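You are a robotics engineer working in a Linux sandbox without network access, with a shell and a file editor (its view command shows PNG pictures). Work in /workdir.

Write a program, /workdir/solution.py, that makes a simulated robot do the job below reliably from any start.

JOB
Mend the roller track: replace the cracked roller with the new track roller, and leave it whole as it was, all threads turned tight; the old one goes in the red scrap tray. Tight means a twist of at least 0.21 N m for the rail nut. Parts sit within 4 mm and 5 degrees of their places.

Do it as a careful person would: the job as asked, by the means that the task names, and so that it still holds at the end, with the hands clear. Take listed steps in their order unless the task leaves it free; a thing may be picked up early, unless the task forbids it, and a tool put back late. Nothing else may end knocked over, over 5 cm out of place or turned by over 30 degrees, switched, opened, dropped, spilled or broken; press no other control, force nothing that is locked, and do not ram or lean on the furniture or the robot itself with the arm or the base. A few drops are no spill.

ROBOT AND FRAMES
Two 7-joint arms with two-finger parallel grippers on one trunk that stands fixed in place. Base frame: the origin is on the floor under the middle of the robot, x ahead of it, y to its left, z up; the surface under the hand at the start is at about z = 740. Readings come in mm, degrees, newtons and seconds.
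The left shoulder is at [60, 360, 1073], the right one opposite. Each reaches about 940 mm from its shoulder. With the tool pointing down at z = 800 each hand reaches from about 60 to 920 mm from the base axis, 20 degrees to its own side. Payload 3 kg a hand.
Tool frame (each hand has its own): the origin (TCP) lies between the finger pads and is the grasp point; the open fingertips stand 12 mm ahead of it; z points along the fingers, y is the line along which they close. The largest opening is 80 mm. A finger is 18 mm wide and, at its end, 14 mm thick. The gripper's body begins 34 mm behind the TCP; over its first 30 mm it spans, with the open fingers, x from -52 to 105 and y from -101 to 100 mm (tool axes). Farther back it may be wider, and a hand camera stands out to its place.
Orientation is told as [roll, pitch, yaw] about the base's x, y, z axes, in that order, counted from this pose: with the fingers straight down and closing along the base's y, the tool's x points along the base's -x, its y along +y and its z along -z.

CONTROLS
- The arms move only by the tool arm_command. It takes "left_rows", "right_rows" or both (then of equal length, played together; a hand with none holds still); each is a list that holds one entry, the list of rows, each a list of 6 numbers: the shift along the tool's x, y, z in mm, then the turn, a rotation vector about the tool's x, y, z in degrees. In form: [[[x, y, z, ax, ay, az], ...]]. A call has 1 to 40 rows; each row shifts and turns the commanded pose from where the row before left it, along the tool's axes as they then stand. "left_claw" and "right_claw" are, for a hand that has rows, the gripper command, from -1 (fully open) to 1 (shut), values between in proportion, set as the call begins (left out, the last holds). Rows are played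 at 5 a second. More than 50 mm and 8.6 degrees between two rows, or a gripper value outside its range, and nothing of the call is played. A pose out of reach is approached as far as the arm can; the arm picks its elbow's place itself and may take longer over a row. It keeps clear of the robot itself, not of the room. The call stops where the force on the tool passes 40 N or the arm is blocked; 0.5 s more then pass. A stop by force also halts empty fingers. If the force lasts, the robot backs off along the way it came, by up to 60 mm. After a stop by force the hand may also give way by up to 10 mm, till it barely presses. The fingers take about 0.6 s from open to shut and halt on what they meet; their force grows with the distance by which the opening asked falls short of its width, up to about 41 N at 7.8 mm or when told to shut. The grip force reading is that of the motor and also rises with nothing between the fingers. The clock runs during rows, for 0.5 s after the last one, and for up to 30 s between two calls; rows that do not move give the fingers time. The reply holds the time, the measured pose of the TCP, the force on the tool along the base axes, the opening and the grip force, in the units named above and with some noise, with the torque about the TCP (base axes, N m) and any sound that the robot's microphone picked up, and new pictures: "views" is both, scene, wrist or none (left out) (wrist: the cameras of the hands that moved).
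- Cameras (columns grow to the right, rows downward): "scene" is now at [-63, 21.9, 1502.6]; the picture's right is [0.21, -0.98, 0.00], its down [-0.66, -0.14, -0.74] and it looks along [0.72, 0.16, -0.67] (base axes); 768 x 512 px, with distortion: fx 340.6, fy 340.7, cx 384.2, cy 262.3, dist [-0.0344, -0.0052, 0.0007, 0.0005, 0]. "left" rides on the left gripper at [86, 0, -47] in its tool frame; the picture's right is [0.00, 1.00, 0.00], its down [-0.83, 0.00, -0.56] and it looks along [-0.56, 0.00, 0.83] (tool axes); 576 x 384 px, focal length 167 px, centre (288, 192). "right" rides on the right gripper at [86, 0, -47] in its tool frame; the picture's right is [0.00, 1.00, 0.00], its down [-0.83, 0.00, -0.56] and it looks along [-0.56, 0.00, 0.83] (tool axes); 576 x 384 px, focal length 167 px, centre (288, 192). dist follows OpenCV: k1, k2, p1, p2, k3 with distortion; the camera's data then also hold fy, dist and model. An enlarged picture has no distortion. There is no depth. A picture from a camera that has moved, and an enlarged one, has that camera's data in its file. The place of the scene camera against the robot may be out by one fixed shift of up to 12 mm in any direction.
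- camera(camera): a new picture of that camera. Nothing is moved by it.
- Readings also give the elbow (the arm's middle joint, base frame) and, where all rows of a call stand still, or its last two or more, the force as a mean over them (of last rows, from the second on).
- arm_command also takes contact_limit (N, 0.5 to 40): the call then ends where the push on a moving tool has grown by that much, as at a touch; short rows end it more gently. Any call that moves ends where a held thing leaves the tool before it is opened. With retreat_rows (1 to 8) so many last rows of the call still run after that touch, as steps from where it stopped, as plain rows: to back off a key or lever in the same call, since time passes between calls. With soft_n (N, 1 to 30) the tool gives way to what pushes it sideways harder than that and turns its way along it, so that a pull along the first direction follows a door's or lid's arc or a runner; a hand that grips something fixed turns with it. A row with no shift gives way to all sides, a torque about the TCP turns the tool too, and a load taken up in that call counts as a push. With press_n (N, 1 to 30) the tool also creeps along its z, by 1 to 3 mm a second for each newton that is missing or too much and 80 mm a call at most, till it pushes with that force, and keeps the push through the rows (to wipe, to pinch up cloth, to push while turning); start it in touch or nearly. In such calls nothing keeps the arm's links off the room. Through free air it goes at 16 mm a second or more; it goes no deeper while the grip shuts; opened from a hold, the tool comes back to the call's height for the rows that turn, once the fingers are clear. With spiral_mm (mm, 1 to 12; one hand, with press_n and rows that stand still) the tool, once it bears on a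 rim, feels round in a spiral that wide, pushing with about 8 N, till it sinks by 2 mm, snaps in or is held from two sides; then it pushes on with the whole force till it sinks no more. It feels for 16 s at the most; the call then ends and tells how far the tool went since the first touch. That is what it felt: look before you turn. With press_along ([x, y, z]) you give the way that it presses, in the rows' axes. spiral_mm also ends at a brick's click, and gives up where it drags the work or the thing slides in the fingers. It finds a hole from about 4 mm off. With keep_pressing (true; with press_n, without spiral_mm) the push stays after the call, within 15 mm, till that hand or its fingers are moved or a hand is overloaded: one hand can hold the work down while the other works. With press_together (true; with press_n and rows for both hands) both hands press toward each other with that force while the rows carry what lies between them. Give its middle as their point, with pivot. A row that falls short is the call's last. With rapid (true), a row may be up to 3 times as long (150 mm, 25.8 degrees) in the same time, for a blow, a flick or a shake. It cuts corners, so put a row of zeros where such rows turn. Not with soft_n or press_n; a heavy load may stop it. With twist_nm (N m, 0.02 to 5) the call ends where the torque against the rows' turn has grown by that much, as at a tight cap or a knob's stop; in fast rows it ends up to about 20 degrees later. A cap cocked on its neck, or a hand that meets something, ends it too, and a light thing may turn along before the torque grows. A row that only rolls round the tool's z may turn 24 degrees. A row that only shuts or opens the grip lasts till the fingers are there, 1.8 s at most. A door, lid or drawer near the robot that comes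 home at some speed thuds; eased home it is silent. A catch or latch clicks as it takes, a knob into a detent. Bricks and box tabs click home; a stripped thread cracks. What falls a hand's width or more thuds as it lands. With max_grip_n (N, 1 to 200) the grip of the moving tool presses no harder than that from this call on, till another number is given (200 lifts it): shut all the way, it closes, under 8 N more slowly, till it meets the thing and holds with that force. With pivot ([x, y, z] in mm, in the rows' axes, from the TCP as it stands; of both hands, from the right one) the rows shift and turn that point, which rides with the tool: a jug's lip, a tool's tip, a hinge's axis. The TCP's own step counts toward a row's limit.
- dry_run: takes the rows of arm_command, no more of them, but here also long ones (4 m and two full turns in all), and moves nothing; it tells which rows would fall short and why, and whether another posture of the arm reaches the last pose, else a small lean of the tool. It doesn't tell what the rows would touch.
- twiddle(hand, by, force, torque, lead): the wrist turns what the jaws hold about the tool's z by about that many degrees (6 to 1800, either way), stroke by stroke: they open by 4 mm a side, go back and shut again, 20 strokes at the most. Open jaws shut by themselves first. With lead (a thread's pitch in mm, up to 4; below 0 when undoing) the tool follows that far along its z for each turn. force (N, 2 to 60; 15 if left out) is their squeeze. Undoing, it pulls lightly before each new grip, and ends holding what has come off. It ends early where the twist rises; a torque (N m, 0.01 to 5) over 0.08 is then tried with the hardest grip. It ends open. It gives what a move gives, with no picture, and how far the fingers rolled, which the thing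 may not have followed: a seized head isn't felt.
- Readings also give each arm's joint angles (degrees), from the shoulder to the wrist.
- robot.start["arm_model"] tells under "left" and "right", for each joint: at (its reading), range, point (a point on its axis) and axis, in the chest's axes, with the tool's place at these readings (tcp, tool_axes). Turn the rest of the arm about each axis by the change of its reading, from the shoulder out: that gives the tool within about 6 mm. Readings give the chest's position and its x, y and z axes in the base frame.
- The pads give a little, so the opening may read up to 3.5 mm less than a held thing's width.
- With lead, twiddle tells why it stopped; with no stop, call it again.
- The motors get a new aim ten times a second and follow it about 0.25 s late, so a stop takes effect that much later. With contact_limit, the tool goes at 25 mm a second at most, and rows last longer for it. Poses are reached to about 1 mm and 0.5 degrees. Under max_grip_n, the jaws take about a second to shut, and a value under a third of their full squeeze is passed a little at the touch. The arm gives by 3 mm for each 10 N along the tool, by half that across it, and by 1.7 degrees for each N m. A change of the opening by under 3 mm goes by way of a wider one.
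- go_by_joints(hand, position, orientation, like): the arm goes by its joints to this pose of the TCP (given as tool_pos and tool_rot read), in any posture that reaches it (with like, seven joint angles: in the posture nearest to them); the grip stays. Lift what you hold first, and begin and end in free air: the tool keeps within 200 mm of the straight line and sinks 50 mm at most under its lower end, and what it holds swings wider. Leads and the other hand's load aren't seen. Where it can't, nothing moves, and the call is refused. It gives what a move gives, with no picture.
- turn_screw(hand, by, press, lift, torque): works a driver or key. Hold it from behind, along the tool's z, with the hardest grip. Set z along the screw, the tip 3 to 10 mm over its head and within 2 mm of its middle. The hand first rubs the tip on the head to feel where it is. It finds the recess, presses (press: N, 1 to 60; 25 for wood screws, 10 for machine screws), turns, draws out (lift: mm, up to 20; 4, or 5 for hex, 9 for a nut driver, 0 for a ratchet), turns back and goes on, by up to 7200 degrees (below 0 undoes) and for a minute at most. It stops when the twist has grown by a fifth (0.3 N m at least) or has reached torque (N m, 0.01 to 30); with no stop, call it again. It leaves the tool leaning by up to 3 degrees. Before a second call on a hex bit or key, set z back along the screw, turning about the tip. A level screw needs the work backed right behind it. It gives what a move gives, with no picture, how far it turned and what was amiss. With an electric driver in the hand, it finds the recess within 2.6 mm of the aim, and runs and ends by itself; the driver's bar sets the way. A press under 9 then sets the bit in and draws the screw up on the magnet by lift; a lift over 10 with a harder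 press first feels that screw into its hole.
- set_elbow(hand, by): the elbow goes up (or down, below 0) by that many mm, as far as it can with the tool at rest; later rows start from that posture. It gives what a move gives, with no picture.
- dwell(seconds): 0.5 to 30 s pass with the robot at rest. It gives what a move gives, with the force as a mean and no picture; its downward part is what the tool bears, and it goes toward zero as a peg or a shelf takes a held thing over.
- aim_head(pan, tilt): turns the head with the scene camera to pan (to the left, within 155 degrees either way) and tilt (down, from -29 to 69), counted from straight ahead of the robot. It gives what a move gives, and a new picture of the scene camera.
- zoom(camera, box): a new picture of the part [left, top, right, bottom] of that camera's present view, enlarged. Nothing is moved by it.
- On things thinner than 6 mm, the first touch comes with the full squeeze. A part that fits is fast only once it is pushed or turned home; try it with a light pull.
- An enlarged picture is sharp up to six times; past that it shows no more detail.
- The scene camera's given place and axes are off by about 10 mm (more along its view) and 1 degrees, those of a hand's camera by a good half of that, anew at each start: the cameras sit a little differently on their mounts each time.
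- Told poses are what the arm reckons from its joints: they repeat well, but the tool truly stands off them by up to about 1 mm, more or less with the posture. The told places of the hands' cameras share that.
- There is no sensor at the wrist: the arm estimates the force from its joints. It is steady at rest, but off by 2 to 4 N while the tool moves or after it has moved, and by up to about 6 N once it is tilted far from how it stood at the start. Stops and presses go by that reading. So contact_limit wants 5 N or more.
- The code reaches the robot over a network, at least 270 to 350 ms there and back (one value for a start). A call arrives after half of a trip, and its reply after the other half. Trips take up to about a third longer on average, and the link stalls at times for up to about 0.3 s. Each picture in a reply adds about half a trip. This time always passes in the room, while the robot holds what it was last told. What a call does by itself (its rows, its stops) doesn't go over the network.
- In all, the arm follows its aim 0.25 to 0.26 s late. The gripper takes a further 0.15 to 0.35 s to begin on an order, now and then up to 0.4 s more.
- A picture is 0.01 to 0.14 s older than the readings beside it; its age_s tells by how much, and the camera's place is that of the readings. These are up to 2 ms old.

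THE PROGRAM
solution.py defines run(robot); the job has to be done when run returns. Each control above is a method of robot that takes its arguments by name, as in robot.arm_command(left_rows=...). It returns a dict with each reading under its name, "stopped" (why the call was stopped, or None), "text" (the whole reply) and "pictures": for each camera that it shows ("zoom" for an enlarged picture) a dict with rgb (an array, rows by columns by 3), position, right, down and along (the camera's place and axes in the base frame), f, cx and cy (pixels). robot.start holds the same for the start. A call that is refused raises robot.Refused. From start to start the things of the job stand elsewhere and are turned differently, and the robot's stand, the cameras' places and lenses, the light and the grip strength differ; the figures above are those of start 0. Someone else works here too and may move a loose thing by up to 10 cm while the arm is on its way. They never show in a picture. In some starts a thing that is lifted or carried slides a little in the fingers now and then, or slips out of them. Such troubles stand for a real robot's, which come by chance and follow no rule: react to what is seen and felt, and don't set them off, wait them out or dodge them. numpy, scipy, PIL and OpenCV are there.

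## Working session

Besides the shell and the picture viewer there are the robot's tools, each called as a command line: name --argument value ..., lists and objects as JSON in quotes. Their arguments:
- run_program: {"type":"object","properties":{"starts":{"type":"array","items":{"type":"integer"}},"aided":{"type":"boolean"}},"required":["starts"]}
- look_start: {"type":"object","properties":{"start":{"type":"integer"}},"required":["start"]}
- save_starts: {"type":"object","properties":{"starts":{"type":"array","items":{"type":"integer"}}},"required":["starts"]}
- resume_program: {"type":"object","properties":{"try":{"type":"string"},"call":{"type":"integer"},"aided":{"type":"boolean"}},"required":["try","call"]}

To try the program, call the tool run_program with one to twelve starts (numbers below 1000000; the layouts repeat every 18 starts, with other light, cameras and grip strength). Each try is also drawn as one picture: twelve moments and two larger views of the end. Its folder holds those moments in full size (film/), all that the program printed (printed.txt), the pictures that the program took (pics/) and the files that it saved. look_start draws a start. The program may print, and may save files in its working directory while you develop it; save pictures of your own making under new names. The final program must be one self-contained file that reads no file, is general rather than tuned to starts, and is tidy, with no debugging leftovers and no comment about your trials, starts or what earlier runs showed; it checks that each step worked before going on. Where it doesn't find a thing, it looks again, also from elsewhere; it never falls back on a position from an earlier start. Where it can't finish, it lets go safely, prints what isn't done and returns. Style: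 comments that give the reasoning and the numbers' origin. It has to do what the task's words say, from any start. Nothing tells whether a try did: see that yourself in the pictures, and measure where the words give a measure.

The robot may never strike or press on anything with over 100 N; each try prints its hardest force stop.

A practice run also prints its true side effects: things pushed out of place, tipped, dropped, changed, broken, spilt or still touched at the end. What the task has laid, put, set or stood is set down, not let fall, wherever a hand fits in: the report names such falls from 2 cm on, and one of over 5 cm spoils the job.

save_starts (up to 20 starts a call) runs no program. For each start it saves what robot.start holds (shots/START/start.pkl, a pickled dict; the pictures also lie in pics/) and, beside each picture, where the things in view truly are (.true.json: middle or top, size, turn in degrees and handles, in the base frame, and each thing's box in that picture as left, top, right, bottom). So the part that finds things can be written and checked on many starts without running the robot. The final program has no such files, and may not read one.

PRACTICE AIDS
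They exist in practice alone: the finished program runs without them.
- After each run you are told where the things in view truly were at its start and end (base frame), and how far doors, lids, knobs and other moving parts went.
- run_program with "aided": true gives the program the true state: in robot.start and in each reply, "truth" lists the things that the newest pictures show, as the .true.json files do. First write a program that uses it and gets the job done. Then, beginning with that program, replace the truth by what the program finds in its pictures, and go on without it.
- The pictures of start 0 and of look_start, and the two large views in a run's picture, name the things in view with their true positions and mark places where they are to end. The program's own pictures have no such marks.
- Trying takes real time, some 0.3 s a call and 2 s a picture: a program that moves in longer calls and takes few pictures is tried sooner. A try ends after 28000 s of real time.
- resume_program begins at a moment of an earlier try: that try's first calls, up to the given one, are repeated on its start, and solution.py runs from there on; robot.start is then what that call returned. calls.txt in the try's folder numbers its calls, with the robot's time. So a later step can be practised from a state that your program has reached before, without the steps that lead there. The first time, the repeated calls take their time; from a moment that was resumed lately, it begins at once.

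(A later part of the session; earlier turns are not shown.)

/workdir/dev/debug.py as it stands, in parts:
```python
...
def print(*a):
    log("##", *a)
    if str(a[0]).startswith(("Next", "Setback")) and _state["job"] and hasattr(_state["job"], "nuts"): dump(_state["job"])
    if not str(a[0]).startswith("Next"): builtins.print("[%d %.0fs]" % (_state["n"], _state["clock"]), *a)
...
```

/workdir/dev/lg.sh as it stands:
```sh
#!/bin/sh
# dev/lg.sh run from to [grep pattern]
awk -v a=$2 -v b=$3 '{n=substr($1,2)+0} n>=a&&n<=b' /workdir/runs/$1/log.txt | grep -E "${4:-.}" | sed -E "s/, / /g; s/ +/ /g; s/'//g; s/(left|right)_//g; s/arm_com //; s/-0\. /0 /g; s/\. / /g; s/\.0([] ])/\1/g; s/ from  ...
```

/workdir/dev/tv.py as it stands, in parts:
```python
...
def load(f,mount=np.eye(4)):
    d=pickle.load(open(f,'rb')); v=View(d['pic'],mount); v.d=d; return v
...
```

run_program --starts '[35,37,38,39,40,41,42,43,44,45,46,47]' --aided true

```text
start 35: the program ran to its end; ended at 877 s after 341 calls; force stops 0; side effects: none; picture: runs/025_start35/film.png
truly, at the start (base frame, mm): track roller middle [528.0, 150.0, 785.0], turned -90.0 degrees; track roller middle [630.0, 477.0, 771.0], turned -54.0 degrees; track roller middle [678.0, 150.0, 785.0], turned -90.0 degrees; track roller middle [753.0, 150.0, 785.0], turned -90.0 degrees; guide rail middle [640.0, 265.0, 810.0], turned -90.0 degrees; guide rail middle [640.0, 35.0, 810.0], turned -90.0 degrees; rail nut middle [640.0, 265.0, 839.0], turned -90.0 degrees; rail nut middle [640.0, 35.0, 839.0], turned -90.0 degrees; cracked roller middle [603.0, 150.0, 785.0], turned -90.0 degrees; red scrap tray top [640.0, -220.0, 745.0], turned -90.0 degrees; roller rest middle [630.0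, 477.0, 749.0], turned -54.0 degrees; red scrap tray middle [640.0, -220.0, 760.0], turned -90.0 degrees; leaflet middle [843.0, 538.0, 873.0], turned -93.0 degrees
truly, at the end (base frame, mm): track roller middle [528.0, 150.0, 785.0], turned -90.0 degrees; track roller middle [602.0, 150.0, 785.0], turned -90.0 degrees; track roller middle [678.0, 150.0, 785.0], turned -90.0 degrees; track roller middle [753.0, 150.0, 785.0], turned -90.0 degrees; guide rail middle [640.0, 264.0, 810.0], turned -90.0 degrees; guide rail middle [509.0, -103.0, 760.0], turned 90.0 degrees; rail nut middle [499.0, 463.0, 749.0], turned 92.0 degrees; rail nut middle [427.0, -178.0, 749.0], turned -13.0 degrees; cracked roller middle [642.0, -219.0, 770.0], turned -180.0 degrees; red scrap tray top [640.0, -220.0, 745.0], turned -90.0 degrees; red scrap tray middle [640.0, -220.0, 760.0], turned -90.0 degrees
[104 308s] Setback: the left rail has left the fingers.
[104 308s] Looking for the left rail.
[234 626s] Setback: the right rail has left the fingers.
[234 626s] Looking for the right rail.
[270 717s] Setback: the right rail has left the fingers.
[270 717s] Looking for the right rail.
[309 836s] Setback: the right arm falls short of its goal.
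[314 841s] Setback: the right arm falls short of its goal.
[320 848s] Setback: the right arm falls short of its goal.
[326 854s] Setback: the right arm falls short of its goal.
[326 854s] Not done: couldn't fit the right rail.

start 37: the program ran to its end; ended at 772 s after 271 calls; force stops 0; side effects: none; picture: runs/025_start37/film.png
truly, at the start (base frame, mm): track roller middle [678.0, 150.0, 785.0], turned -90.0 degrees; track roller middle [860.0, 457.0, 765.0], turned 67.0 degrees; track roller middle [828.0, 150.0, 785.0], turned -90.0 degrees; track roller middle [903.0, 150.0, 785.0], turned -90.0 degrees; guide rail middle [790.0, 265.0, 810.0], turned -90.0 degrees; guide rail middle [790.0, 35.0, 810.0], turned -90.0 degrees; rail nut middle [790.0, 265.0, 839.0], turned -90.0 degrees; rail nut middle [790.0, 35.0, 839.0], turned -90.0 degrees; cracked roller middle [753.0, 150.0, 785.0], turned -90.0 degrees; red scrap tray top [790.0, -220.0, 745.0], turned -90.0 degrees; roller rest middle [710.0, 470.0, 749.0], turned -90.0 degrees; red scrap tray middle [790.0, -220.0, 760.0], turned -90.0 degrees
truly, at the end (base frame, mm): track roller middle [678.0, 150.0, 785.0], turned -90.0 degrees; track roller middle [752.0, 150.0, 785.0], turned 90.0 degrees; track roller middle [828.0, 150.0, 785.0], turned -90.0 degrees; track roller middle [903.0, 150.0, 785.0], turned -90.0 degrees; guide rail middle [791.0, 265.0, 810.0], turned -90.0 degrees; guide rail middle [791.0, 35.0, 810.0], turned -90.0 degrees; rail nut middle [699.0, 312.0, 749.0], turned 152.0 degrees; rail nut middle [517.0, -170.0, 749.0], turned 94.0 degrees; cracked roller middle [791.0, -220.0, 770.0], turned -180.0 degrees; red scrap tray top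 [790.0, -220.0, 745.0], turned -90.0 degrees
[236 668s] Setback: the left nut has left the fingers.
[236 668s] Looking for the left nut.
[252 736s] Setback: the fingers met something on their way to the left nut.
[256 743s] Setback: the fingers met something on their way to the left nut.
[260 749s] Setback: the fingers met something on their way to the left nut.
[264 755s] Setback: the fingers met something on their way to the left nut.
[268 761s] Setback: the fingers met something on their way to the left nut.
[268 761s] Not done: couldn't screw the left nut tight.

start 38: the program ran to its end; ended at 987 s after 387 calls; force stops 0; side effects: none; picture: runs/025_start38/film.png
truly, at the start (base frame, mm): track roller middle [577.0, 200.0, 785.0], turned -90.0 degrees; track roller middle [643.0, 493.0, 771.0], turned -54.0 degrees; track roller middle [727.0, 200.0, 785.0], turned -90.0 degrees; track roller middle [802.0, 200.0, 785.0], turned -90.0 degrees; guide rail middle [690.0, 315.0, 810.0], turned -90.0 degrees; guide rail middle [690.0, 85.0, 810.0], turned -90.0 degrees; rail nut middle [690.0, 315.0, 839.0], turned -90.0 degrees; rail nut middle [690.0, 85.0, 839.0], turned -90.0 degrees; cracked roller middle [652.0, 200.0, 785.0], turned -90.0 degrees; red scrap tray top [690.0, -170.0, 745.0], turned -90.0 degrees; roller rest middle [643.0, 493.0, 749.0], turned -54.0 degrees; red scrap tray middle [690.0, -170.0, 760.0], turned -90.0 degrees
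truly, at the end (base frame, mm): track roller middle [577.0, 200.0, 785.0], turned -90.0 degrees; track roller middle [652.0, 201.0, 785.0], turned -90.0 degrees; track roller middle [727.0, 200.0, 785.0], turned -90.0 degrees; track roller middle [802.0, 200.0, 785.0], turned -90.0 degrees; guide rail middle [689.0, 315.0, 810.0], turned -90.0 degrees; guide rail middle [690.0, 85.0, 810.0], turned -90.0 degrees; rail nut middle [690.0, 315.0, 839.0], turned 143.0 degrees; rail nut middle [690.0, 85.0, 839.0], turned 141.0 degrees; cracked roller middle [693.0, -169.0, 770.0], turned -180.0 degrees; red scrap tray top [690.0, -170.0, 745.0], turned -90.0 degrees
[291 769s] The left nut holds against 0.35 N m.
[380 967s] The right nut holds against 0.41 N m.
[383 972s] The track is mended.

start 39: the program ran to its end; ended at 1158 s after 506 calls; force stops 0; side effects: none; picture: runs/025_start39/film.png
truly, at the start (base frame, mm): track roller middle [578.0, 150.0, 785.0], turned -90.0 degrees; track roller middle [463.0, 471.0, 765.0], turned 94.0 degrees; track roller middle [728.0, 150.0, 785.0], turned -90.0 degrees; track roller middle [803.0, 150.0, 785.0], turned -90.0 degrees; guide rail middle [690.0, 265.0, 810.0], turned -90.0 degrees; guide rail middle [690.0, 35.0, 810.0], turned -90.0 degrees; rail nut middle [690.0, 265.0, 839.0], turned -90.0 degrees; rail nut middle [690.0, 35.0, 839.0], turned -90.0 degrees; cracked roller middle [653.0, 150.0, 785.0], turned -90.0 degrees; red scrap tray top [690.0, -220.0, 745.0], turned -90.0 degrees; red scrap tray middle [690.0, -220.0, 760.0], turned -90.0 degrees; roller rest middle [610.0, 470.0, 749.0], turned -90.0 degrees
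truly, at the end (base frame, mm): track roller middle [578.0, 150.0, 785.0], turned -90.0 degrees; track roller middle [652.0, 151.0, 785.0], turned 90.0 degrees; track roller middle [728.0, 150.0, 785.0], turned -90.0 degrees; track roller middle [803.0, 150.0, 785.0], turned -90.0 degrees; guide rail middle [691.0, 265.0, 810.0], turned -90.0 degrees; guide rail middle [690.0, 35.0, 810.0], turned -90.0 degrees; rail nut middle [690.0, 265.0, 839.0], turned -59.0 degrees; rail nut middle [690.0, 35.0, 839.0], turned 113.0 degrees; cracked roller middle [693.0, -222.0, 770.0], turned 180.0 degrees; red scrap tray top [690.0, -220.0, 745.0], turned -90.0 degrees
[150 436s] Looking for the cracked roller.
[353 882s] The left nut holds against 0.41 N m.
[499 1141s] The right nut holds against 0.37 N m.
[502 1144s] The track is mended.

start 40: the program ran to its end; ended at 1102 s after 449 calls; force stops 0; side effects: none; picture: runs/025_start40/film.png
truly, at the start (base frame, mm): track roller middle [578.0, 100.0, 785.0], turned -90.0 degrees; track roller middle [719.0, 300.0, 765.0], turned 1.0 degrees; track roller middle [728.0, 100.0, 785.0], turned -90.0 degrees; track roller middle [803.0, 100.0, 785.0], turned -90.0 degrees; guide rail middle [690.0, 215.0, 810.0], turned -90.0 degrees; guide rail middle [690.0, -15.0, 810.0], turned -90.0 degrees; rail nut middle [690.0, 215.0, 839.0], turned -90.0 degrees; rail nut middle [690.0, -15.0, 839.0], turned -90.0 degrees; cracked roller middle [653.0, 100.0, 785.0], turned -90.0 degrees; red scrap tray top [690.0, -270.0, 745.0], turned -90.0 degrees; roller rest middle [610.0, 420.0, 749.0], turned -90.0 degrees; red scrap tray middle [690.0, -270.0, 760.0], turned -90.0 degrees
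truly, at the end (base frame, mm): track roller middle [578.0, 100.0, 785.0], turned -90.0 degrees; track roller middle [653.0, 99.0, 785.0], turned -90.0 degrees; track roller middle [728.0, 100.0, 785.0], turned -90.0 degrees; track roller middle [803.0, 100.0, 785.0], turned -90.0 degrees; guide rail middle [689.0, 215.0, 810.0], turned -91.0 degrees; guide rail middle [690.0, -15.0, 810.0], turned -90.0 degrees; rail nut middle [690.0, 215.0, 839.0], turned -107.0 degrees; rail nut middle [690.0, -15.0, 839.0], turned 10.0 degrees; cracked roller middle [692.0, -269.0, 770.0], turned -180.0 degrees; red scrap tray top [690.0, -270.0, 745.0], turned -90.0 degrees
[118 359s] Setback: the right rail has left the fingers.
[118 359s] Looking for the right rail.
[354 900s] The left nut holds against 0.41 N m.
[442 1083s] The right nut holds against 0.25 N m.
[445 1086s] The track is mended.

start 41: the program ran to its end; ended at 1147 s after 468 calls; force stops 0; side effects: none; picture: runs/025_start41/film.png
truly, at the start (base frame, mm): track roller middle [627.0, 150.0, 785.0], turned -90.0 degrees; track roller middle [733.0, 332.0, 765.0], turned -5.0 degrees; track roller middle [777.0, 150.0, 785.0], turned -90.0 degrees; track roller middle [852.0, 150.0, 785.0], turned -90.0 degrees; guide rail middle [740.0, 265.0, 810.0], turned -90.0 degrees; guide rail middle [740.0, 35.0, 810.0], turned -90.0 degrees; rail nut middle [740.0, 265.0, 839.0], turned -90.0 degrees; rail nut middle [740.0, 35.0, 839.0], turned -90.0 degrees; cracked roller middle [702.0, 150.0, 785.0], turned -90.0 degrees; red scrap tray top [740.0, -220.0, 745.0], turned -90.0 degrees; red scrap tray middle [740.0, -220.0, 760.0], turned -90.0 degrees; roller rest middle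 [660.0, 470.0, 749.0], turned -90.0 degrees
truly, at the end (base frame, mm): track roller middle [627.0, 150.0, 785.0], turned -90.0 degrees; track roller middle [703.0, 151.0, 785.0], turned -90.0 degrees; track roller middle [777.0, 150.0, 785.0], turned -90.0 degrees; track roller middle [852.0, 150.0, 785.0], turned -90.0 degrees; guide rail middle [739.0, 265.0, 810.0], turned -90.0 degrees; guide rail middle [739.0, 36.0, 810.0], turned -90.0 degrees; rail nut middle [740.0, 265.0, 839.0], turned 73.0 degrees; rail nut middle [740.0, 35.0, 839.0], turned -79.0 degrees; cracked roller middle [741.0, -216.0, 770.0], turned 180.0 degrees; red scrap tray top [740.0, -220.0, 745.0], turned -90.0 degrees
[89 273s] Setback: the right nut has left the fingers.
[89 273s] Looking for the right nut.
[170 500s] Looking for the cracked roller.
[372 947s] The left nut holds against 0.33 N m.
[461 1128s] The right nut holds against 0.33 N m.
[464 1132s] The track is mended.

start 42: the program ran to its end; ended at 1146 s after 472 calls; force stops 0; side effects: none; picture: runs/025_start42/film.png
truly, at the start (base frame, mm): track roller middle [578.0, 150.0, 785.0], turned -90.0 degrees; track roller middle [449.0, 386.0, 765.0], turned -117.0 degrees; track roller middle [728.0, 150.0, 785.0], turned -90.0 degrees; track roller middle [803.0, 150.0, 785.0], turned -90.0 degrees; guide rail middle [690.0, 265.0, 810.0], turned -90.0 degrees; guide rail middle [690.0, 35.0, 810.0], turned -90.0 degrees; rail nut middle [690.0, 265.0, 839.0], turned -90.0 degrees; rail nut middle [690.0, 35.0, 839.0], turned -90.0 degrees; cracked roller middle [653.0, 150.0, 785.0], turned -90.0 degrees; red scrap tray top [690.0, -220.0, 745.0], turned -90.0 degrees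; roller rest middle [610.0, 470.0, 749.0], turned -90.0 degrees; red scrap tray middle [690.0, -220.0, 760.0], turned -90.0 degrees
truly, at the end (base frame, mm): track roller middle [578.0, 150.0, 785.0], turned -90.0 degrees; track roller middle [653.0, 151.0, 785.0], turned -90.0 degrees; track roller middle [728.0, 150.0, 785.0], turned -90.0 degrees; track roller middle [803.0, 150.0, 785.0], turned -90.0 degrees; guide rail middle [690.0, 264.0, 810.0], turned -90.0 degrees; guide rail middle [691.0, 35.0, 810.0], turned -90.0 degrees; rail nut middle [690.0, 265.0, 839.0], turned 178.0 degrees; rail nut middle [690.0, 35.0, 839.0], turned -76.0 degrees; cracked roller middle [692.0, -219.0, 770.0], turned -180.0 degrees; red scrap tray top [690.0, -220.0, 745.0], turned -90.0 degrees
[25 55s] Looking for the new roller.
[358 916s] The left nut holds against 0.35 N m.
[465 1128s] The right nut holds against 0.43 N m.
[468 1131s] The track is mended.

start 43: the program ran to its end; ended at 1056 s after 435 calls; force stops 0; side effects: none; picture: runs/025_start43/film.png
truly, at the start (base frame, mm): track roller middle [577.0, 100.0, 785.0], turned -90.0 degrees; track roller middle [566.0, 387.0, 771.0], turned -88.0 degrees; track roller middle [727.0, 100.0, 785.0], turned -90.0 degrees; track roller middle [802.0, 100.0, 785.0], turned -90.0 degrees; guide rail middle [690.0, 215.0, 810.0], turned -90.0 degrees; guide rail middle [690.0, -15.0, 810.0], turned -90.0 degrees; rail nut middle [690.0, 215.0, 839.0], turned -90.0 degrees; rail nut middle [690.0, -15.0, 839.0], turned -90.0 degrees; cracked roller middle [652.0, 100.0, 785.0], turned -90.0 degrees; red scrap tray top [690.0, -270.0, 745.0], turned -90.0 degrees; red scrap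 tray middle [690.0, -270.0, 760.0], turned -90.0 degrees; roller rest middle [566.0, 387.0, 749.0], turned -88.0 degrees; leaflet middle [845.0, 521.0, 873.0], turned -98.0 degrees
truly, at the end (base frame, mm): track roller middle [577.0, 100.0, 785.0], turned -90.0 degrees; track roller middle [653.0, 100.0, 785.0], turned -90.0 degrees; track roller middle [727.0, 100.0, 785.0], turned -90.0 degrees; track roller middle [802.0, 100.0, 785.0], turned -90.0 degrees; guide rail middle [691.0, 215.0, 810.0], turned -90.0 degrees; guide rail middle [691.0, -15.0, 810.0], turned -90.0 degrees; rail nut middle [690.0, 215.0, 839.0], turned 46.0 degrees; rail nut middle [690.0, -15.0, 839.0], turned 23.0 degrees; cracked roller middle [691.0, -269.0, 770.0], turned -180.0 degrees; red scrap tray top [690.0, -270.0, 745.0], turned -90.0 degrees
[322 837s] The left nut holds against 0.25 N m.
[428 1038s] The right nut holds against 0.38 N m.
[431 1041s] The track is mended.

start 44: the program ran to its end; ended at 748 s after 274 calls; force stops 0; side effects: none; picture: runs/025_start44/film.png
truly, at the start (base frame, mm): track roller middle [628.0, 200.0, 785.0], turned -90.0 degrees; track roller middle [726.0, 570.0, 771.0], turned -84.0 degrees; track roller middle [778.0, 200.0, 785.0], turned -90.0 degrees; track roller middle [853.0, 200.0, 785.0], turned -90.0 degrees; guide rail middle [740.0, 315.0, 810.0], turned -90.0 degrees; guide rail middle [740.0, 85.0, 810.0], turned -90.0 degrees; rail nut middle [740.0, 315.0, 839.0], turned -90.0 degrees; rail nut middle [740.0, 85.0, 839.0], turned -90.0 degrees; cracked roller middle [703.0, 200.0, 785.0], turned -90.0 degrees; red scrap tray top [740.0, -170.0, 745.0], turned -90.0 degrees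; red scrap tray middle [740.0, -170.0, 760.0], turned -90.0 degrees
truly, at the end (base frame, mm): track roller middle [628.0, 200.0, 785.0], turned -90.0 degrees; track roller middle [703.0, 200.0, 785.0], turned -90.0 degrees; track roller middle [778.0, 200.0, 785.0], turned -90.0 degrees; track roller middle [853.0, 200.0, 785.0], turned -90.0 degrees; guide rail middle [741.0, 315.0, 810.0], turned -90.0 degrees; guide rail middle [741.0, 85.0, 810.0], turned -90.0 degrees; rail nut middle [578.0, 366.0, 749.0], turned 7.0 degrees; rail nut middle [527.0, -132.0, 749.0], turned 14.0 degrees; cracked roller middle [743.0, -169.0, 770.0], turned -180.0 degrees; red scrap tray top [740.0, -170.0, 745.0], turned -90.0 degrees
[239 656s] Setback: the left nut has left the fingers.
[239 656s] Looking for the left nut.
[255 716s] Setback: the fingers met something on their way to the left nut.
[259 722s] Setback: the fingers met something on their way to the left nut.
[263 728s] Setback: the fingers met something on their way to the left nut.
[267 734s] Setback: the fingers met something on their way to the left nut.
[271 739s] Setback: the fingers met something on their way to the left nut.
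[271 739s] Not done: couldn't screw the left nut tight.

start 45: the program ran to its end; ended at 1072 s after 452 calls; force stops 0; side effects: none; picture: runs/025_start45/film.png
truly, at the start (base frame, mm): track roller middle [627.0, 250.0, 785.0], turned -90.0 degrees; track roller middle [660.0, 606.0, 771.0], turned -63.0 degrees; track roller middle [777.0, 250.0, 785.0], turned -90.0 degrees; track roller middle [852.0, 250.0, 785.0], turned -90.0 degrees; guide rail middle [740.0, 365.0, 810.0], turned -90.0 degrees; guide rail middle [740.0, 135.0, 810.0], turned -90.0 degrees; rail nut middle [740.0, 365.0, 839.0], turned -90.0 degrees; rail nut middle [740.0, 135.0, 839.0], turned -90.0 degrees; cracked roller middle [702.0, 250.0, 785.0], turned -90.0 degrees; red scrap tray top [740.0, -120.0, 745.0], turned -90.0 degrees; roller rest middle [660.0, 606.0, 749.0], turned -63.0 degrees; red scrap tray middle [740.0, -120.0, 760.0], turned -90.0 degrees
truly, at the end (base frame, mm): track roller middle [627.0, 250.0, 785.0], turned -90.0 degrees; track roller middle [703.0, 250.0, 785.0], turned -90.0 degrees; track roller middle [777.0, 250.0, 785.0], turned -90.0 degrees; track roller middle [852.0, 250.0, 785.0], turned -90.0 degrees; guide rail middle [741.0, 364.0, 810.0], turned -90.0 degrees; guide rail middle [741.0, 135.0, 810.0], turned -90.0 degrees; rail nut middle [740.0, 365.0, 839.0], turned -26.0 degrees; rail nut middle [740.0, 135.0, 839.0], turned 116.0 degrees; cracked roller middle [743.0, -120.0, 770.0], turned -180.0 degrees; red scrap tray top [740.0, -120.0, 745.0], turned -90.0 degrees
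[337 840s] The left nut holds against 0.42 N m.
[445 1054s] The right nut holds against 0.53 N m.
[448 1058s] The track is mended.

start 46: the program ran to its end; ended at 1034 s after 432 calls; force stops 0; side effects: none; picture: runs/025_start46/film.png
truly, at the start (base frame, mm): track roller middle [578.0, 150.0, 785.0], turned -90.0 degrees; track roller middle [496.0, 412.0, 771.0], turned -57.0 degrees; track roller middle [728.0, 150.0, 785.0], turned -90.0 degrees; track roller middle [803.0, 150.0, 785.0], turned -90.0 degrees; guide rail middle [690.0, 265.0, 810.0], turned -90.0 degrees; guide rail middle [690.0, 35.0, 810.0], turned -90.0 degrees; rail nut middle [690.0, 265.0, 839.0], turned -90.0 degrees; rail nut middle [690.0, 35.0, 839.0], turned -90.0 degrees; cracked roller middle [653.0, 150.0, 785.0], turned -90.0 degrees; red scrap tray top [690.0, -220.0, 745.0], turned -90.0 degrees; roller rest middle [496.0, 412.0, 749.0], turned -57.0 degrees; red scrap tray middle [690.0, -220.0, 760.0], turned -90.0 degrees
truly, at the end (base frame, mm): track roller middle [578.0, 150.0, 785.0], turned -90.0 degrees; track roller middle [652.0, 150.0, 785.0], turned -90.0 degrees; track roller middle [728.0, 150.0, 785.0], turned -90.0 degrees; track roller middle [803.0, 150.0, 785.0], turned -90.0 degrees; guide rail middle [691.0, 265.0, 810.0], turned -90.0 degrees; guide rail middle [691.0, 35.0, 810.0], turned -90.0 degrees; rail nut middle [690.0, 265.0, 839.0], turned -68.0 degrees; rail nut middle [690.0, 35.0, 839.0], turned 37.0 degrees; cracked roller middle [692.0, -219.0, 770.0], turned -180.0 degrees; red scrap tray top [690.0, -220.0, 745.0], turned -90.0 degrees; roller rest middle [496.0, 412.0, 749.0], turned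 -57.0 degrees
[316 797s] The left nut holds against 0.38 N m.
[424 1014s] The right nut holds against 0.25 N m.
[427 1018s] The track is mended.

start 47: the program ran to its end; ended at 1066 s after 469 calls; force stops 0; side effects: none; picture: runs/025_start47/film.png
truly, at the start (base frame, mm): track roller middle [578.0, 200.0, 785.0], turned -90.0 degrees; track roller middle [409.0, 410.0, 765.0], turned 66.0 degrees; track roller middle [728.0, 200.0, 785.0], turned -90.0 degrees; track roller middle [803.0, 200.0, 785.0], turned -90.0 degrees; guide rail middle [690.0, 315.0, 810.0], turned -90.0 degrees; guide rail middle [690.0, 85.0, 810.0], turned -90.0 degrees; rail nut middle [690.0, 315.0, 839.0], turned -90.0 degrees; rail nut middle [690.0, 85.0, 839.0], turned -90.0 degrees; cracked roller middle [653.0, 200.0, 785.0], turned -90.0 degrees; red scrap tray top [690.0, -170.0, 745.0], turned -90.0 degrees; roller rest middle [610.0, 520.0, 749.0], turned -90.0 degrees
truly, at the end (base frame, mm): track roller middle [578.0, 200.0, 785.0], turned -90.0 degrees; track roller middle [653.0, 201.0, 785.0], turned 90.0 degrees; track roller middle [728.0, 200.0, 785.0], turned -90.0 degrees; track roller middle [803.0, 200.0, 785.0], turned -90.0 degrees; guide rail middle [690.0, 315.0, 810.0], turned -90.0 degrees; guide rail middle [691.0, 85.0, 810.0], turned -90.0 degrees; rail nut middle [690.0, 315.0, 839.0], turned -54.0 degrees; rail nut middle [690.0, 85.0, 839.0], turned 61.0 degrees; cracked roller middle [694.0, -170.0, 770.0], turned -180.0 degrees; red scrap tray top [690.0, -170.0, 745.0], turned -90.0 degrees; roller rest middle [610.0, 520.0, 749.0], turned -90.0 degrees
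[354 836s] The left nut holds against 0.28 N m.
[462 1048s] The right nut holds against 0.32 N m.
[465 1052s] The track is mended.
```

```bash
cd /workdir && W=200 dev/lg.sh 025_start37 248 252 | tail -6; echo; W=200 dev/lg.sh 025_start44 251 255 | tail -6; echo; W=210 dev/lg.sh 025_start35 228 314 | grep -v "match.* 0\.[0-6]" | grep -v dwell | awk '!/match/ || !s[$1]++' | cut -c1-210
```

```text
[248 704] match rail nut [v244_left v246_left v248_left] 0.72 [698.4 312.1 749.2 177.2 3.3 -27.6] TRUE [699 312 749] yaw 152 tilt 180
[249 732] l {rows: 20 claw: -0.05} [697.8 312.1 818.4] [-0.1 0 -89.9] [-1.5 -0.9 0.3] 41.8 0 tz -0.08 j7 -90.4 
[250 732] match rail nut [v250_left] 0.69 [ 698.2 312.8 750.9 -177 -0.5 2.4] TRUE [699 312 749] yaw 152 tilt 180
[251 734] l {rows: 2} [698 313 805.9] [-0.1 0 -89.8] [-1.2 0.7 1.9] 41.8 0.1 tz -0.06 j7 -90.5 
[252 736] l {rows: 12 cl: 9.0} [699.1 312.8 784.9] [-0.1 -0.1 -89.9] [-0.8 0.9 -0.8] 41.8 0.1 tz -0.1 j7 -90.7  STOP9 the force on the tool changed by as much as was asked; the commanded pose now lies
[252 736] ## Setback: the fingers met something on their way to the left nut.

[251 695] match rail nut [v247_left v249_left v251_left] 0.81 [577.9 365.3 754.4 178.2 0.4 -52.7] TRUE [578 366 749] yaw 7 tilt 0
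[252 712] l {rows: 15 claw: -0.05} [578.1 365.1 819.2] [-0.1 0.1 -45.2] [2.9 -1.5 0.3] 42.4 0 tz -0.06 j7 -34 
[253 712] match rail nut [v253_left] 0.89 [577.4 365.3 748.9 0 0 7.4] TRUE [578 366 749] yaw 7 tilt 0
[254 714] l {rows: 3} [578 364.9 803.9] [-0.1 0.1 -45.1] [2.1 -1.3 -1.1] 42.4 0 tz -0.08 j7 -32.9 
[255 716] l {rows: 12 cl: 9.0} [578.8 364.1 784] [0 -0.3 -45.2] [0.5 0.5 -0.5] 42.4 0.1 tz 0.05 j7 -31.8  STOP8 the force on the tool changed by as much as was asked; the commanded pose now lies on th
[255 716] ## Setback: the fingers met something on their way to the left nut.

[228 609] ## Next: fit the right rail.
[229 615] l {rows: 26 claw: 0.15} [598.5 -79 830.3] [0.1 0.1 -0.3] [-0.1 -0.2 -0.2] 33.9 0.1 tz 0.19 j7 53.9 
[231 617] l {rows: 2} [597.4 -79.4 815.4] [0.1 0.1 0.2] [0.3 0.4 0.5] 33.9 0.1 tz 0.21 j7 54.7 
[232 620] l {rows: 12 cl: 9.0} [597.6 -79.4 771.4] [0.1 0 0.2] [-0.3 0.8 -0.7] 33.9 0.2 tz -0.04 j7 55.2 
[233 622] l {rows: 4 max_grip_n: 200 claw: 1.0} [597.6 -79.5 771.2] [0.1 0 -0.2] [-1.9 -0.1 -1.1] 21.9 39.8 tz -0.05 j7 54.9 
[234 626] l {rows: 33 cl: 14.0} [597.8 -79.2 820.3] [0.1 0 -0.1] [0.7 1.8 0.3] 0 30.6 tz 0.07 j7 53.8  STOP14 the held thing left the tool; the commanded pose is now the measured one
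[234 626] ## Setback: the right rail has left the fingers.
[234 626] ## Looking for the right rail.
[235 628] l {rows: 6} [549.5 -97.4 970.1] [-0.1 -0.1 17] [1.5 1.1 -0.4] 0 30.6 tz 0.06 j7 69.7 
[237 633] l {rows: 22} [592.4 -29.3 969.7] [0.2 -0.1 -81.3] [-0.8 0.7 0.6] 0 31.4 tz 0.07 j7 -28.8 
[239 638] l {rows: 16} [645.8 -87.2 969.2] [0.3 -0.2 172.5] [0.1 -0.4 0.4] 0 30.8 tz 0.04 j7 -130.5 
[240 638] match guide rail [v236_left v238_left v240_left] 0.92 [ 594.5 -108.3 750.6 88.1 0 -1.3] TRUE [595 -108 751] yaw 89 tilt 90
[241 660] l {rows: 4} [632 -109.2 969.8] [-0.1 0 170.5] [0.5 0.5 0.7] 0 30.7 tz 0.1 j7 -130.7 
[243 665] l {rows: 22} [591.4 -58.1 969.8] [-0.1 -0.1 -83.4] [0.6 0.4 0.2] 0 31.1 tz 0.27 j7 -28.7 
[245 669] l {rows: 15} [547.1 -124.4 970.2] [0 0.2 15.1] [-0.5 0.4 -0.1] 0 31.2 tz 0.09 j7 70.1 
[246 669] match guide rail [v242_left v244_left v246_left] 0.88 [ 594.7 -107.7 751.7 94 0 -1.3] TRUE [595 -108 751] yaw 89 tilt 90
[247 674] l {rows: 7 claw: -0.3} [488 -106.1 818.2] [4.3 0.1 -1] [0.1 0 0.5] 51.8 0 tz 0.09 j7 65.2 
[249 676] l {rows: 3} [488.1 -106.3 803.2] [4.3 0.1 -1.4] [-0.5 0.1 0.3] 51.8 0 tz -0.02 j7 65.2 
[250 679] l {rows: 12 cl: 9.0} [488.2 -106.8 759.2] [3.9 0.1 -1.5] [0.2 1.5 0.3] 51.8 0 tz 0.1 j7 66.4 
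[251 681] l {rows: 4 max_grip_n: 200 claw: 1.0} [488.3 -106.6 759.2] [3.8 0 -1.5] [0.8 1.8 -0.1] 40.6 39.7 tz 0.03 j7 66.5 
[252 684] l {rows: 9 cl: 14.0} [488.4 -105.7 794.7] [3.8 0.1 -1.5] [0.5 0.5 -2] 40 38.2 tz -0.08 j7 64.9 
[254 685] held right rail [106.3 -8.3 0.1]
[255 687] l {rows: 5} [463.3 -70.6 782.7] [0.3 -0.6 0.2] [-1.1 0.3 0.7] 39.9 37.4 tz 0.2 j7 68.3 
[257 689] held right rail [106.3 -8.3 0.1]
[258 690] l {rows: 1} [463.8 -70.5 782.5] [0 -0.2 0.2] [-1.1 0.7 -0.2] 39.9 37 tz 0.25 j7 67.8 
[259 694] l {rows: 14 cl: 7.0} [463.5 -70.6 759.2] [0 -0.1 0.2] [-0.1 0.8 0.5] 39.9 39.8 tz 0.17 j7 68.6  STOP14 the force on the tool changed by as much as was asked; the commanded pose now lies on the rows li
[260 695] l {rows: 1 claw: -0.31} [463.7 -70.6 759.3] [-0.1 0.4 0] [-0.1 1.3 0.4] 52.9 0.1 tz 0.03 j7 67.8 
[261 697] l {rows: 4} [463.6 -70.3 803.4] [-0.1 0.4 0] [0.4 0.5 -0.2] 52.9 0.2 tz 0.03 j7 65.5 
[262 699] l {rows: 6 claw: -0.3} [522.8 -70 817.7] [-0.1 0.5 0] [-1.1 0.8 -1.9] 52.9 0.1 tz 0.04 j7 59.4 
[264 701] l {rows: 3} [523.1 -69.8 801.9] [0 0 0] [-0.2 0.7 0.9] 52.9 0 tz 0.21 j7 60.3 
[265 704] l {rows: 12 cl: 9.0} [523.4 -70.6 758.3] [0 0 0] [-1.1 -0.2 -0.3] 52.9 0 tz -0.02 j7 61.5 
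[266 706] l {rows: 4 max_grip_n: 200 claw: 1.0} [523.5 -70.4 758.2] [0 0 0] [0.8 0.4 0.6] 39.9 40.2 tz -0.02 j7 61.6 
[267 711] l {rows: 22 cl: 14.0} [523.3 -70 841.8] [0 0.2 0] [-0.3 -0.3 -3.1] 39.9 40 tz -0.06 j7 59 
[269 712] held right rail [ 44.1 -12.5 5 ]
[270 717] l {rows: 23} [407.4 -10.7 980.7] [-0.5 -4.2 0] [-0.1 0.4 0] 0 29.1 tz 0.19 j7 49.3  heard: thud STOP20 the held thing left the tool; the commanded pose is now the measured one
[270 717] ## Setback: the right rail has left the fingers.
[270 717] ## Looking for the right rail.
[271 719] l {rows: 6} [441 -44.9 969.3] [0.3 -0.1 13.1] [0 -0.3 0.4] 0 29.3 tz 0.25 j7 66.3 
[273 724] l {rows: 15} [486.4 20.9 969.1] [-0.1 0 -83.6] [-1.2 0.2 0.8] 0 28.8 tz -0.09 j7 -38.9 
[275 728] l {rows: 16} [537.3 -39.7 968.9] [0 0 170.1] [-0.4 1.7 -0.1] 0 29.2 tz 0.03 j7 -130.8 
[277 750] l {rows: 5} [530.1 -77.8 969.2] [0 -0.1 167.3] [0.1 0.6 0] 0 28.6 tz -0.03 j7 -130.1 
[279 754] l {rows: 16} [481.9 -14.8 969.7] [0 -0.1 -86.6] [0.1 0 0.4] 0 28.7 tz 0.12 j7 -36.6 
[281 758] l {rows: 15} [432.9 -77.5 969.9] [0.1 -0.1 10.3] [-1.4 1.5 -0.1] 0 28.7 tz 0.04 j7 66.5 
[282 758] match guide rail [v278_left v280_left v282_left] 0.74 [481.2 -64.2 751.6 95.2 0 15.3] TRUE [482 -65 751] yaw 65 tilt 90
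[283 764] l {rows: 6 claw: -0.3} [447.2 -73.7 817.6] [5.1 0.1 15.4] [-0.9 1.2 -0.8] 51.8 0.1 tz -0.06 j7 80.2 
[284 764] match guide rail [v284_left] 0.81 [479.2 -64.9 751.3 95.2 0 15.3] TRUE [482 -65 751] yaw 65 tilt 90
[285 766] l {rows: 3} [444.7 -75 803.6] [5.1 0 15.3] [0.1 0.7 0.6] 51.8 0 tz 0.13 j7 81.1 
[286 769] l {rows: 12 cl: 9.0} [445 -74.7 757.9] [5.1 0.1 15.3] [0 1.1 1.3] 51.8 0.1 tz 0.06 j7 82.8 
[287 771] l {rows: 4 max_grip_n: 200 claw: 1.0} [445 -74.6 758.1] [5.2 0.1 15.3] [0.1 1.2 0.2] 40.8 39.6 tz 0.1 j7 82.8 
[288 776] l {rows: 21 cl: 14.0} [444.3 -73.7 842.9] [5.2 0.2 15.3] [-0.3 1.1 -2.2] 40.8 40.3 tz 0.17 j7 79.2 
[290 777] held right rail [35.5 -7.4 0 ]
[291 781] l {rows: 14} [393.8 -0.7 1007.3] [0 -0.2 0.3] [0.3 0.6 -2.4] 40.8 40 tz -0.1 j7 44.4 
[293 783] held right rail [35.3 -7.7 0.2]
[294 784] l {rows: 1} [395 0.7 1007.6] [0 0 -0.2] [0.5 0.4 -2.4] 40.8 39.8 tz -0.06 j7 43.6 
[295 786] l {rows: 6} [395 5.2 1005.8] [-44.5 -0.2 -0.2] [-0.6 -0.3 -2] 40.8 40.6 tz 0.11 j7 -21.4 
[297 788] held right rail [35.6 -7.4 0.1]
[298 797] r {rows: 36 claw: -0.15} [469.8 -114.9 1114.8] [-45.7 -0.1 179.9] [-1.3 -0.3 -0.6] 46.4 0 tz -0.12 j7 -141.6 
[299 804] r {rows: 31 cl: 14.0} [470.9 -8.4 1010.8] [-45.7 -0.1 179.8] [-0.9 0.2 -1.5] 46.4 0.1 tz -0.1 j7 -141.4 
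[300 806] r {rows: 4 max_grip_n: 200 claw: 1.0} [470.9 -8.4 1010.6] [-45.2 -0.1 179.9] [-0.4 -1.4 -0.6] 22.9 39.6 tz 0.02 j7 -141.2 
[301 808] l {rows: 1 claw: -0.32} [395.3 5.3 1005.4] [-45.1 -0.2 -0.2] [-0.4 0.4 0.2] 52.6 0 tz 0.31 j7 -22.3 
[302 811] l {rows: 10} [395.4 111.3 1112] [-45.1 -0.2 -0.2] [-1 -0.4 0.5] 52.6 0 tz 0.27 j7 -9.9 
[303 818] l {rows: 35} [329.2 590.3 1079.9] [0 0.1 0] [-0.6 -0.5 1.2] 52.6 0.1 tz -0.06 j7 -30.9 
[305 820] held right rail [ 38.7 -13.2 0.4]
[306 830] r {rows: 40} [369.6 -140 852.5] [-9.2 -0.7 37.3] [-0.7 -0.3 0.8] 21.9 40.1 tz -0.07 j7 -161.1 right hand out of reach approached as far as the arm can: row 36 (row 36: joint 5 6 at its end (1 is at th
[307 831] r {rows: 15} [373.8 -134 851.8] [-7.5 -1.9 31.5] [-2.3 -0.1 0.2] 21.9 40.1 tz 0.02 j7 -155.7 right hand out of reach approached as far as the arm can: row 2 (row 2: joint 5 6 at its end (1 is at the s
[308 834] r {rows: 20} [442.3 -112.7 804.1] [1.1 -1.9 -0.2] [0.1 0.7 0.5] 21.9 40.1 tz -0.08 j7 -131.7 right hand out of reach approached as far as the arm can: row 13 (row 13: joint 5 6 at its end (1 is at the
[309 836] r {rows: 9} [453.7 -109 798.4] [1.5 -2.5 -0.1] [-0.7 0.4 -1.1] 21.9 40.4 tz -0.21 j7 -131.7 right hand out of reach approached as far as the arm can: row 3 (row 3: joint 5 6 at its end (1 is at the sh
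[309 836] ## Setback: the right arm falls short of its goal.
[311 837] match guide rail [v311_right] 0.87 [ 491.2 -108.9 787.1 1.5 -1.9 -0.3] TRUE [492 -109 787] yaw 90 tilt 3
[311 837] held right rail [ 36.9 -12.9 0.6]
[312 839] r {rows: 8} [458.8 -107.3 798.1] [1.6 -2.8 -0.2] [-1.9 0.7 0.3] 21.9 40.5 tz -0.23 j7 -131.5 right hand out of reach approached as far as the arm can: row 2 (row 2: joint 5 6 at its end (1 is at the s
[313 840] r {rows: 8} [459.9 -106.5 796.8] [1.6 -2.8 -0.2] [-0.8 0.2 -0.1] 21.9 40.1 tz -0.17 j7 -131.3 right hand out of reach approached as far as the arm can: row 2 (row 2: joint 5 6 at its end (1 is at the 
[314 841] r {rows: 8} [459.4 -106.8 797.4] [1.6 -2.8 -0.2] [-1.7 0.1 0.4] 21.9 39.7 tz 0.12 j7 -131.1 right hand out of reach approached as far as the arm can: row 2 (row 2: joint 5 6 at its end (1 is at the sh
[314 841] ## Setback: the right arm falls short of its goal.
```

```bash
cd /workdir; grep -E "^\[(298|306|309) " runs/025_start35/log.txt | cut -c1-520; python3 - <<'E'
import pickle
s=pickle.load(open('/workdir/shots/0/start.pkl','rb'))
for h in ('left','right'):
    m=s['arm_model'][h]; print(h, m if not isinstance(m,dict) else {k:v for k,v in m.items()})
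E
ls runs/025_start35/film; W=200 dev/lg.sh 023_start35 0 999 " r " | cut -c1-150 | head -14;  W=200 dev/lg.sh 024_start21 218 262 " r " | cut -c1-150
```

```text
[298 797] r arm_com {'right_rows': 36, 'right_claw': -0.15} [469.8, -114.9, 1114.8] [-45.7, -0.1, 179.9] [-1.3, -0.3, -0.6] 46.4 0.0 tz -0.12 j7 -141.6 right joints allow a turn about the tool's z of: [300.0, -100.0]
[306 830] r arm_com {'right_rows': 40} [369.6, -140.0, 852.5] [-9.2, -0.7, 37.3] [-0.7, -0.3, 0.8] 21.9 40.1 tz -0.07 j7 -161.1 right hand out of reach, approached as far as the arm can: row 36 (row 36: joint 5, 6 at its end (1 is at the shoulder); short by 3.0 mm and 7.0 degrees) right joints allow a turn about the tool's z of: [270.0, -50.0]
[309 836] r arm_com {'right_rows': 9} [453.7, -109.0, 798.4] [1.5, -2.5, -0.1] [-0.7, 0.4, -1.1] 21.9 40.4 tz -0.21 j7 -131.7 right hand out of reach, approached as far as the arm can: row 3 (row 3: joint 5, 6 at its end (1 is at the shoulder); short by 17.0 mm and 1.0 degrees) right joints allow a turn about the tool's z of: [250.0, -80.0]
[309 836] ## Setback: the right arm falls short of its goal.
left {'at': [-1.34, -22.53, 4.96, 138.9, 2.17, 63.64, 2.22], 'range': [[-164.0, 164.0], [-99.0, 99.0], [-164.0, 164.0], [6.0, 174.0], [-164.0, 164.0], [-33.0, 179.0], [-209.0, 119.0]], 'point': [[60.0, 360.0, 0.0], [60.0, 360.0, 0.0], [-61.0, 357.2, 291.9], [15.0, 351.8, 323.4], [395.2, 333.5, 226.3], [395.2, 333.5, 226.3], [483.0, 329.9, 119.2]], 'axis': [[0.0, 0.0, -1.0], [-0.0233, 0.9997, 0.0], [0.383, 0.0089, -0.9237], [0.0566, 0.9978, 0.0331], [-0.8948, 0.036, 0.4451], [0.0398, 0.9992, -0.0008], [0.0013, 0.0008, 1.0]], 'slides': [False, False, False, False, False, False, False], 'tcp': [482.8, 329.8, 19.2], 'tool_axes': [[-1.0, 0.0011, 0.0013], [0.0011, 1.0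, -0.0008], [-0.0013, -0.0008, -1.0]]}
right {'at': [13.94, -1.25, 7.56, 116.07, 0.16, 65.15, 21.37], 'range': [[-164.0, 164.0], [-99.0, 99.0], [-164.0, 164.0], [6.0, 174.0], [-164.0, 164.0], [-33.0, 179.0], [-209.0, 119.0]], 'point': [[60.0, -360.0, 0.0], [60.0, -360.0, 0.0], [53.3, -361.7, 315.9], [130.0, -331.4, 317.7], [486.6, -191.3, 231.4], [486.6, -191.3, 231.4], [568.6, -159.1, 124.4]], 'axis': [[0.0, 0.0, 1.0], [-0.2409, 0.9706, 0.0], [-0.0212, -0.0053, 0.9998], [-0.3664, 0.9304, -0.0029], [0.8449, 0.3314, -0.4198], [-0.3653, 0.9309, -0.0004], [0.0006, -0.0002, -1.0]], 'slides': [False, False, False, False, False, False, False], 'tcp': [568.7, -159.2, 24.4], 'tool_axes': [[-1.0, -0.001, -0.0006], [-0.001, 1.0, -0.0002], [0.0006, -0.0002, -1.0]]}
00_0s.png
01_26s.png
02_69s.png
03_98s.png
04_129s.png
05_166s.png
06_240s.png
07_308s.png
08_414s.png
09_521s.png
10_749s.png
11_877s.png
[254 626] r {rows: 36 claw: -0.15} [470.4 -112.8 1113.4] [-45.1 -0.2 -179.9] [-1 0 -1.3] 46.4 0.1 tz -0.16 j7 -141.3  stops so far: 1 the hardest at 4
[255 633] r {rows: 30 cl: 14.0} [469.9 -8.1 1007.6] [-45.1 -0.2 -180] [-1.3 -0.6 -0.1] 46.4 0 tz -0.35 j7 -141  stops so far: 1 the hardest at 40 N
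[256 635] r {rows: 4 max_grip_n: 200 claw: 1.0} [470 -8.2 1007.6] [-45.1 -0.2 -180] [-0.9 -0.5 -1] 21.9 40.1 tz 0.05 j7 -140.9  stops so far: 1 the ha
[262 659] r {rows: 40} [381 -138.3 836.2] [-1.2 0.4 6.4] [-1.1 0.9 0.1] 21.9 39.6 tz -0.04 j7 4.7  stops so far: 1 the hardest at 40 N
[263 663] r {rows: 16} [566.3 -78.6 791.4] [0.1 0.2 0.1] [-1.8 -0.4 -1.8] 21.9 40.3 tz -0.19 j7 -3  stops so far: 1 the hardest at 40 N
[266 666] r {rows: 1} [568.3 -78.6 791.6] [0.2 -0.1 0.1] [-1.7 -0.4 -2.5] 21.9 39.8 tz -0.11 j7 -3.1  stops so far: 1 the hardest at 40 N
[267 668] r {rows: 9 cl: 7.0} [568.3 -78.7 771] [0.1 -0.1 0] [0.4 0.7 1] 21.9 39.9 tz -0.08 j7 -4.4  stops so far: 1 the hardest at 40 N STOP9 the for
[268 670] r {rows: 1 claw: 0.15} [568.2 -78.7 771.1] [0.1 -0.2 0] [-0.2 0.5 0] 33.9 0.1 tz -0.01 j7 -4.3  stops so far: 1 the hardest at 40 N
[269 672] r {rows: 4} [568.3 -79.2 815.6] [0.1 -0.2 0] [-1.1 0 -0.8] 33.9 0.1 tz -0.1 j7 -2.1  stops so far: 1 the hardest at 40 N
[270 680] r {rows: 40} [327.7 -588.1 1080.9] [0.2 -0.2 0] [-1 -0.2 -1.4] 33.9 0 tz -0.15 j7 -53.6  stops so far: 1 the hardest at 40 N
[232 644] r {rows: 36 claw: -0.15} [469.8 -114.3 1113.9] [-45.6 -0.5 -179.9] [3 1.8 -4] 46.3 0 tz 0.16 j7 -147.5 
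[233 651] r {rows: 31 cl: 14.0} [469 -8.3 1009.5] [-45.6 -0.5 180] [3.2 2.7 -1.5] 46.3 0 tz 0.1 j7 -149 
[234 653] r {rows: 4 max_grip_n: 200 claw: 1.0} [469.1 -8.8 1009.3] [-45.5 -0.3 -179.9] [3.9 1 -2.7] 22 41.9 tz 0.23 j7 -149.1 
[240 677] r {rows: 34} [381.7 -34.1 794.5] [0 -0.2 0.2] [0.3 -0.8 0.6] 22 41.8 tz 0.01 j7 -5 
[243 680] r {rows: 1} [382.5 -33.8 793.9] [0.2 -0.6 -0.3] [0.2 -0.4 0.8] 22 42 tz 0.14 j7 -4.7 
[244 683] r {rows: 9 cl: 7.0} [382.8 -34.1 773.1] [0 -0.4 -0.3] [-0.4 -0.2 -0.1] 22 41.9 tz 0.03 j7 -5.9  STOP9 the force on the tool changed by as mu
[245 686] r {rows: 1 claw: 0.15} [382.9 -34 772] [0 -0.5 -0.3] [-1 -1.1 -0.2] 33.8 0.1 tz 0 j7 -5.9 
[246 687] r {rows: 4} [382.6 -34.3 816.9] [0 -0.5 -0.3] [0.9 -0.7 -2.5] 33.8 0 tz -0.01 j7 -3.3 
[247 696] r {rows: 40} [330.9 -588.1 1079.9] [0 -0.2 0.3] [0 0.6 -1.3] 33.8 0.2 tz 0.08 j7 -62.8 
```

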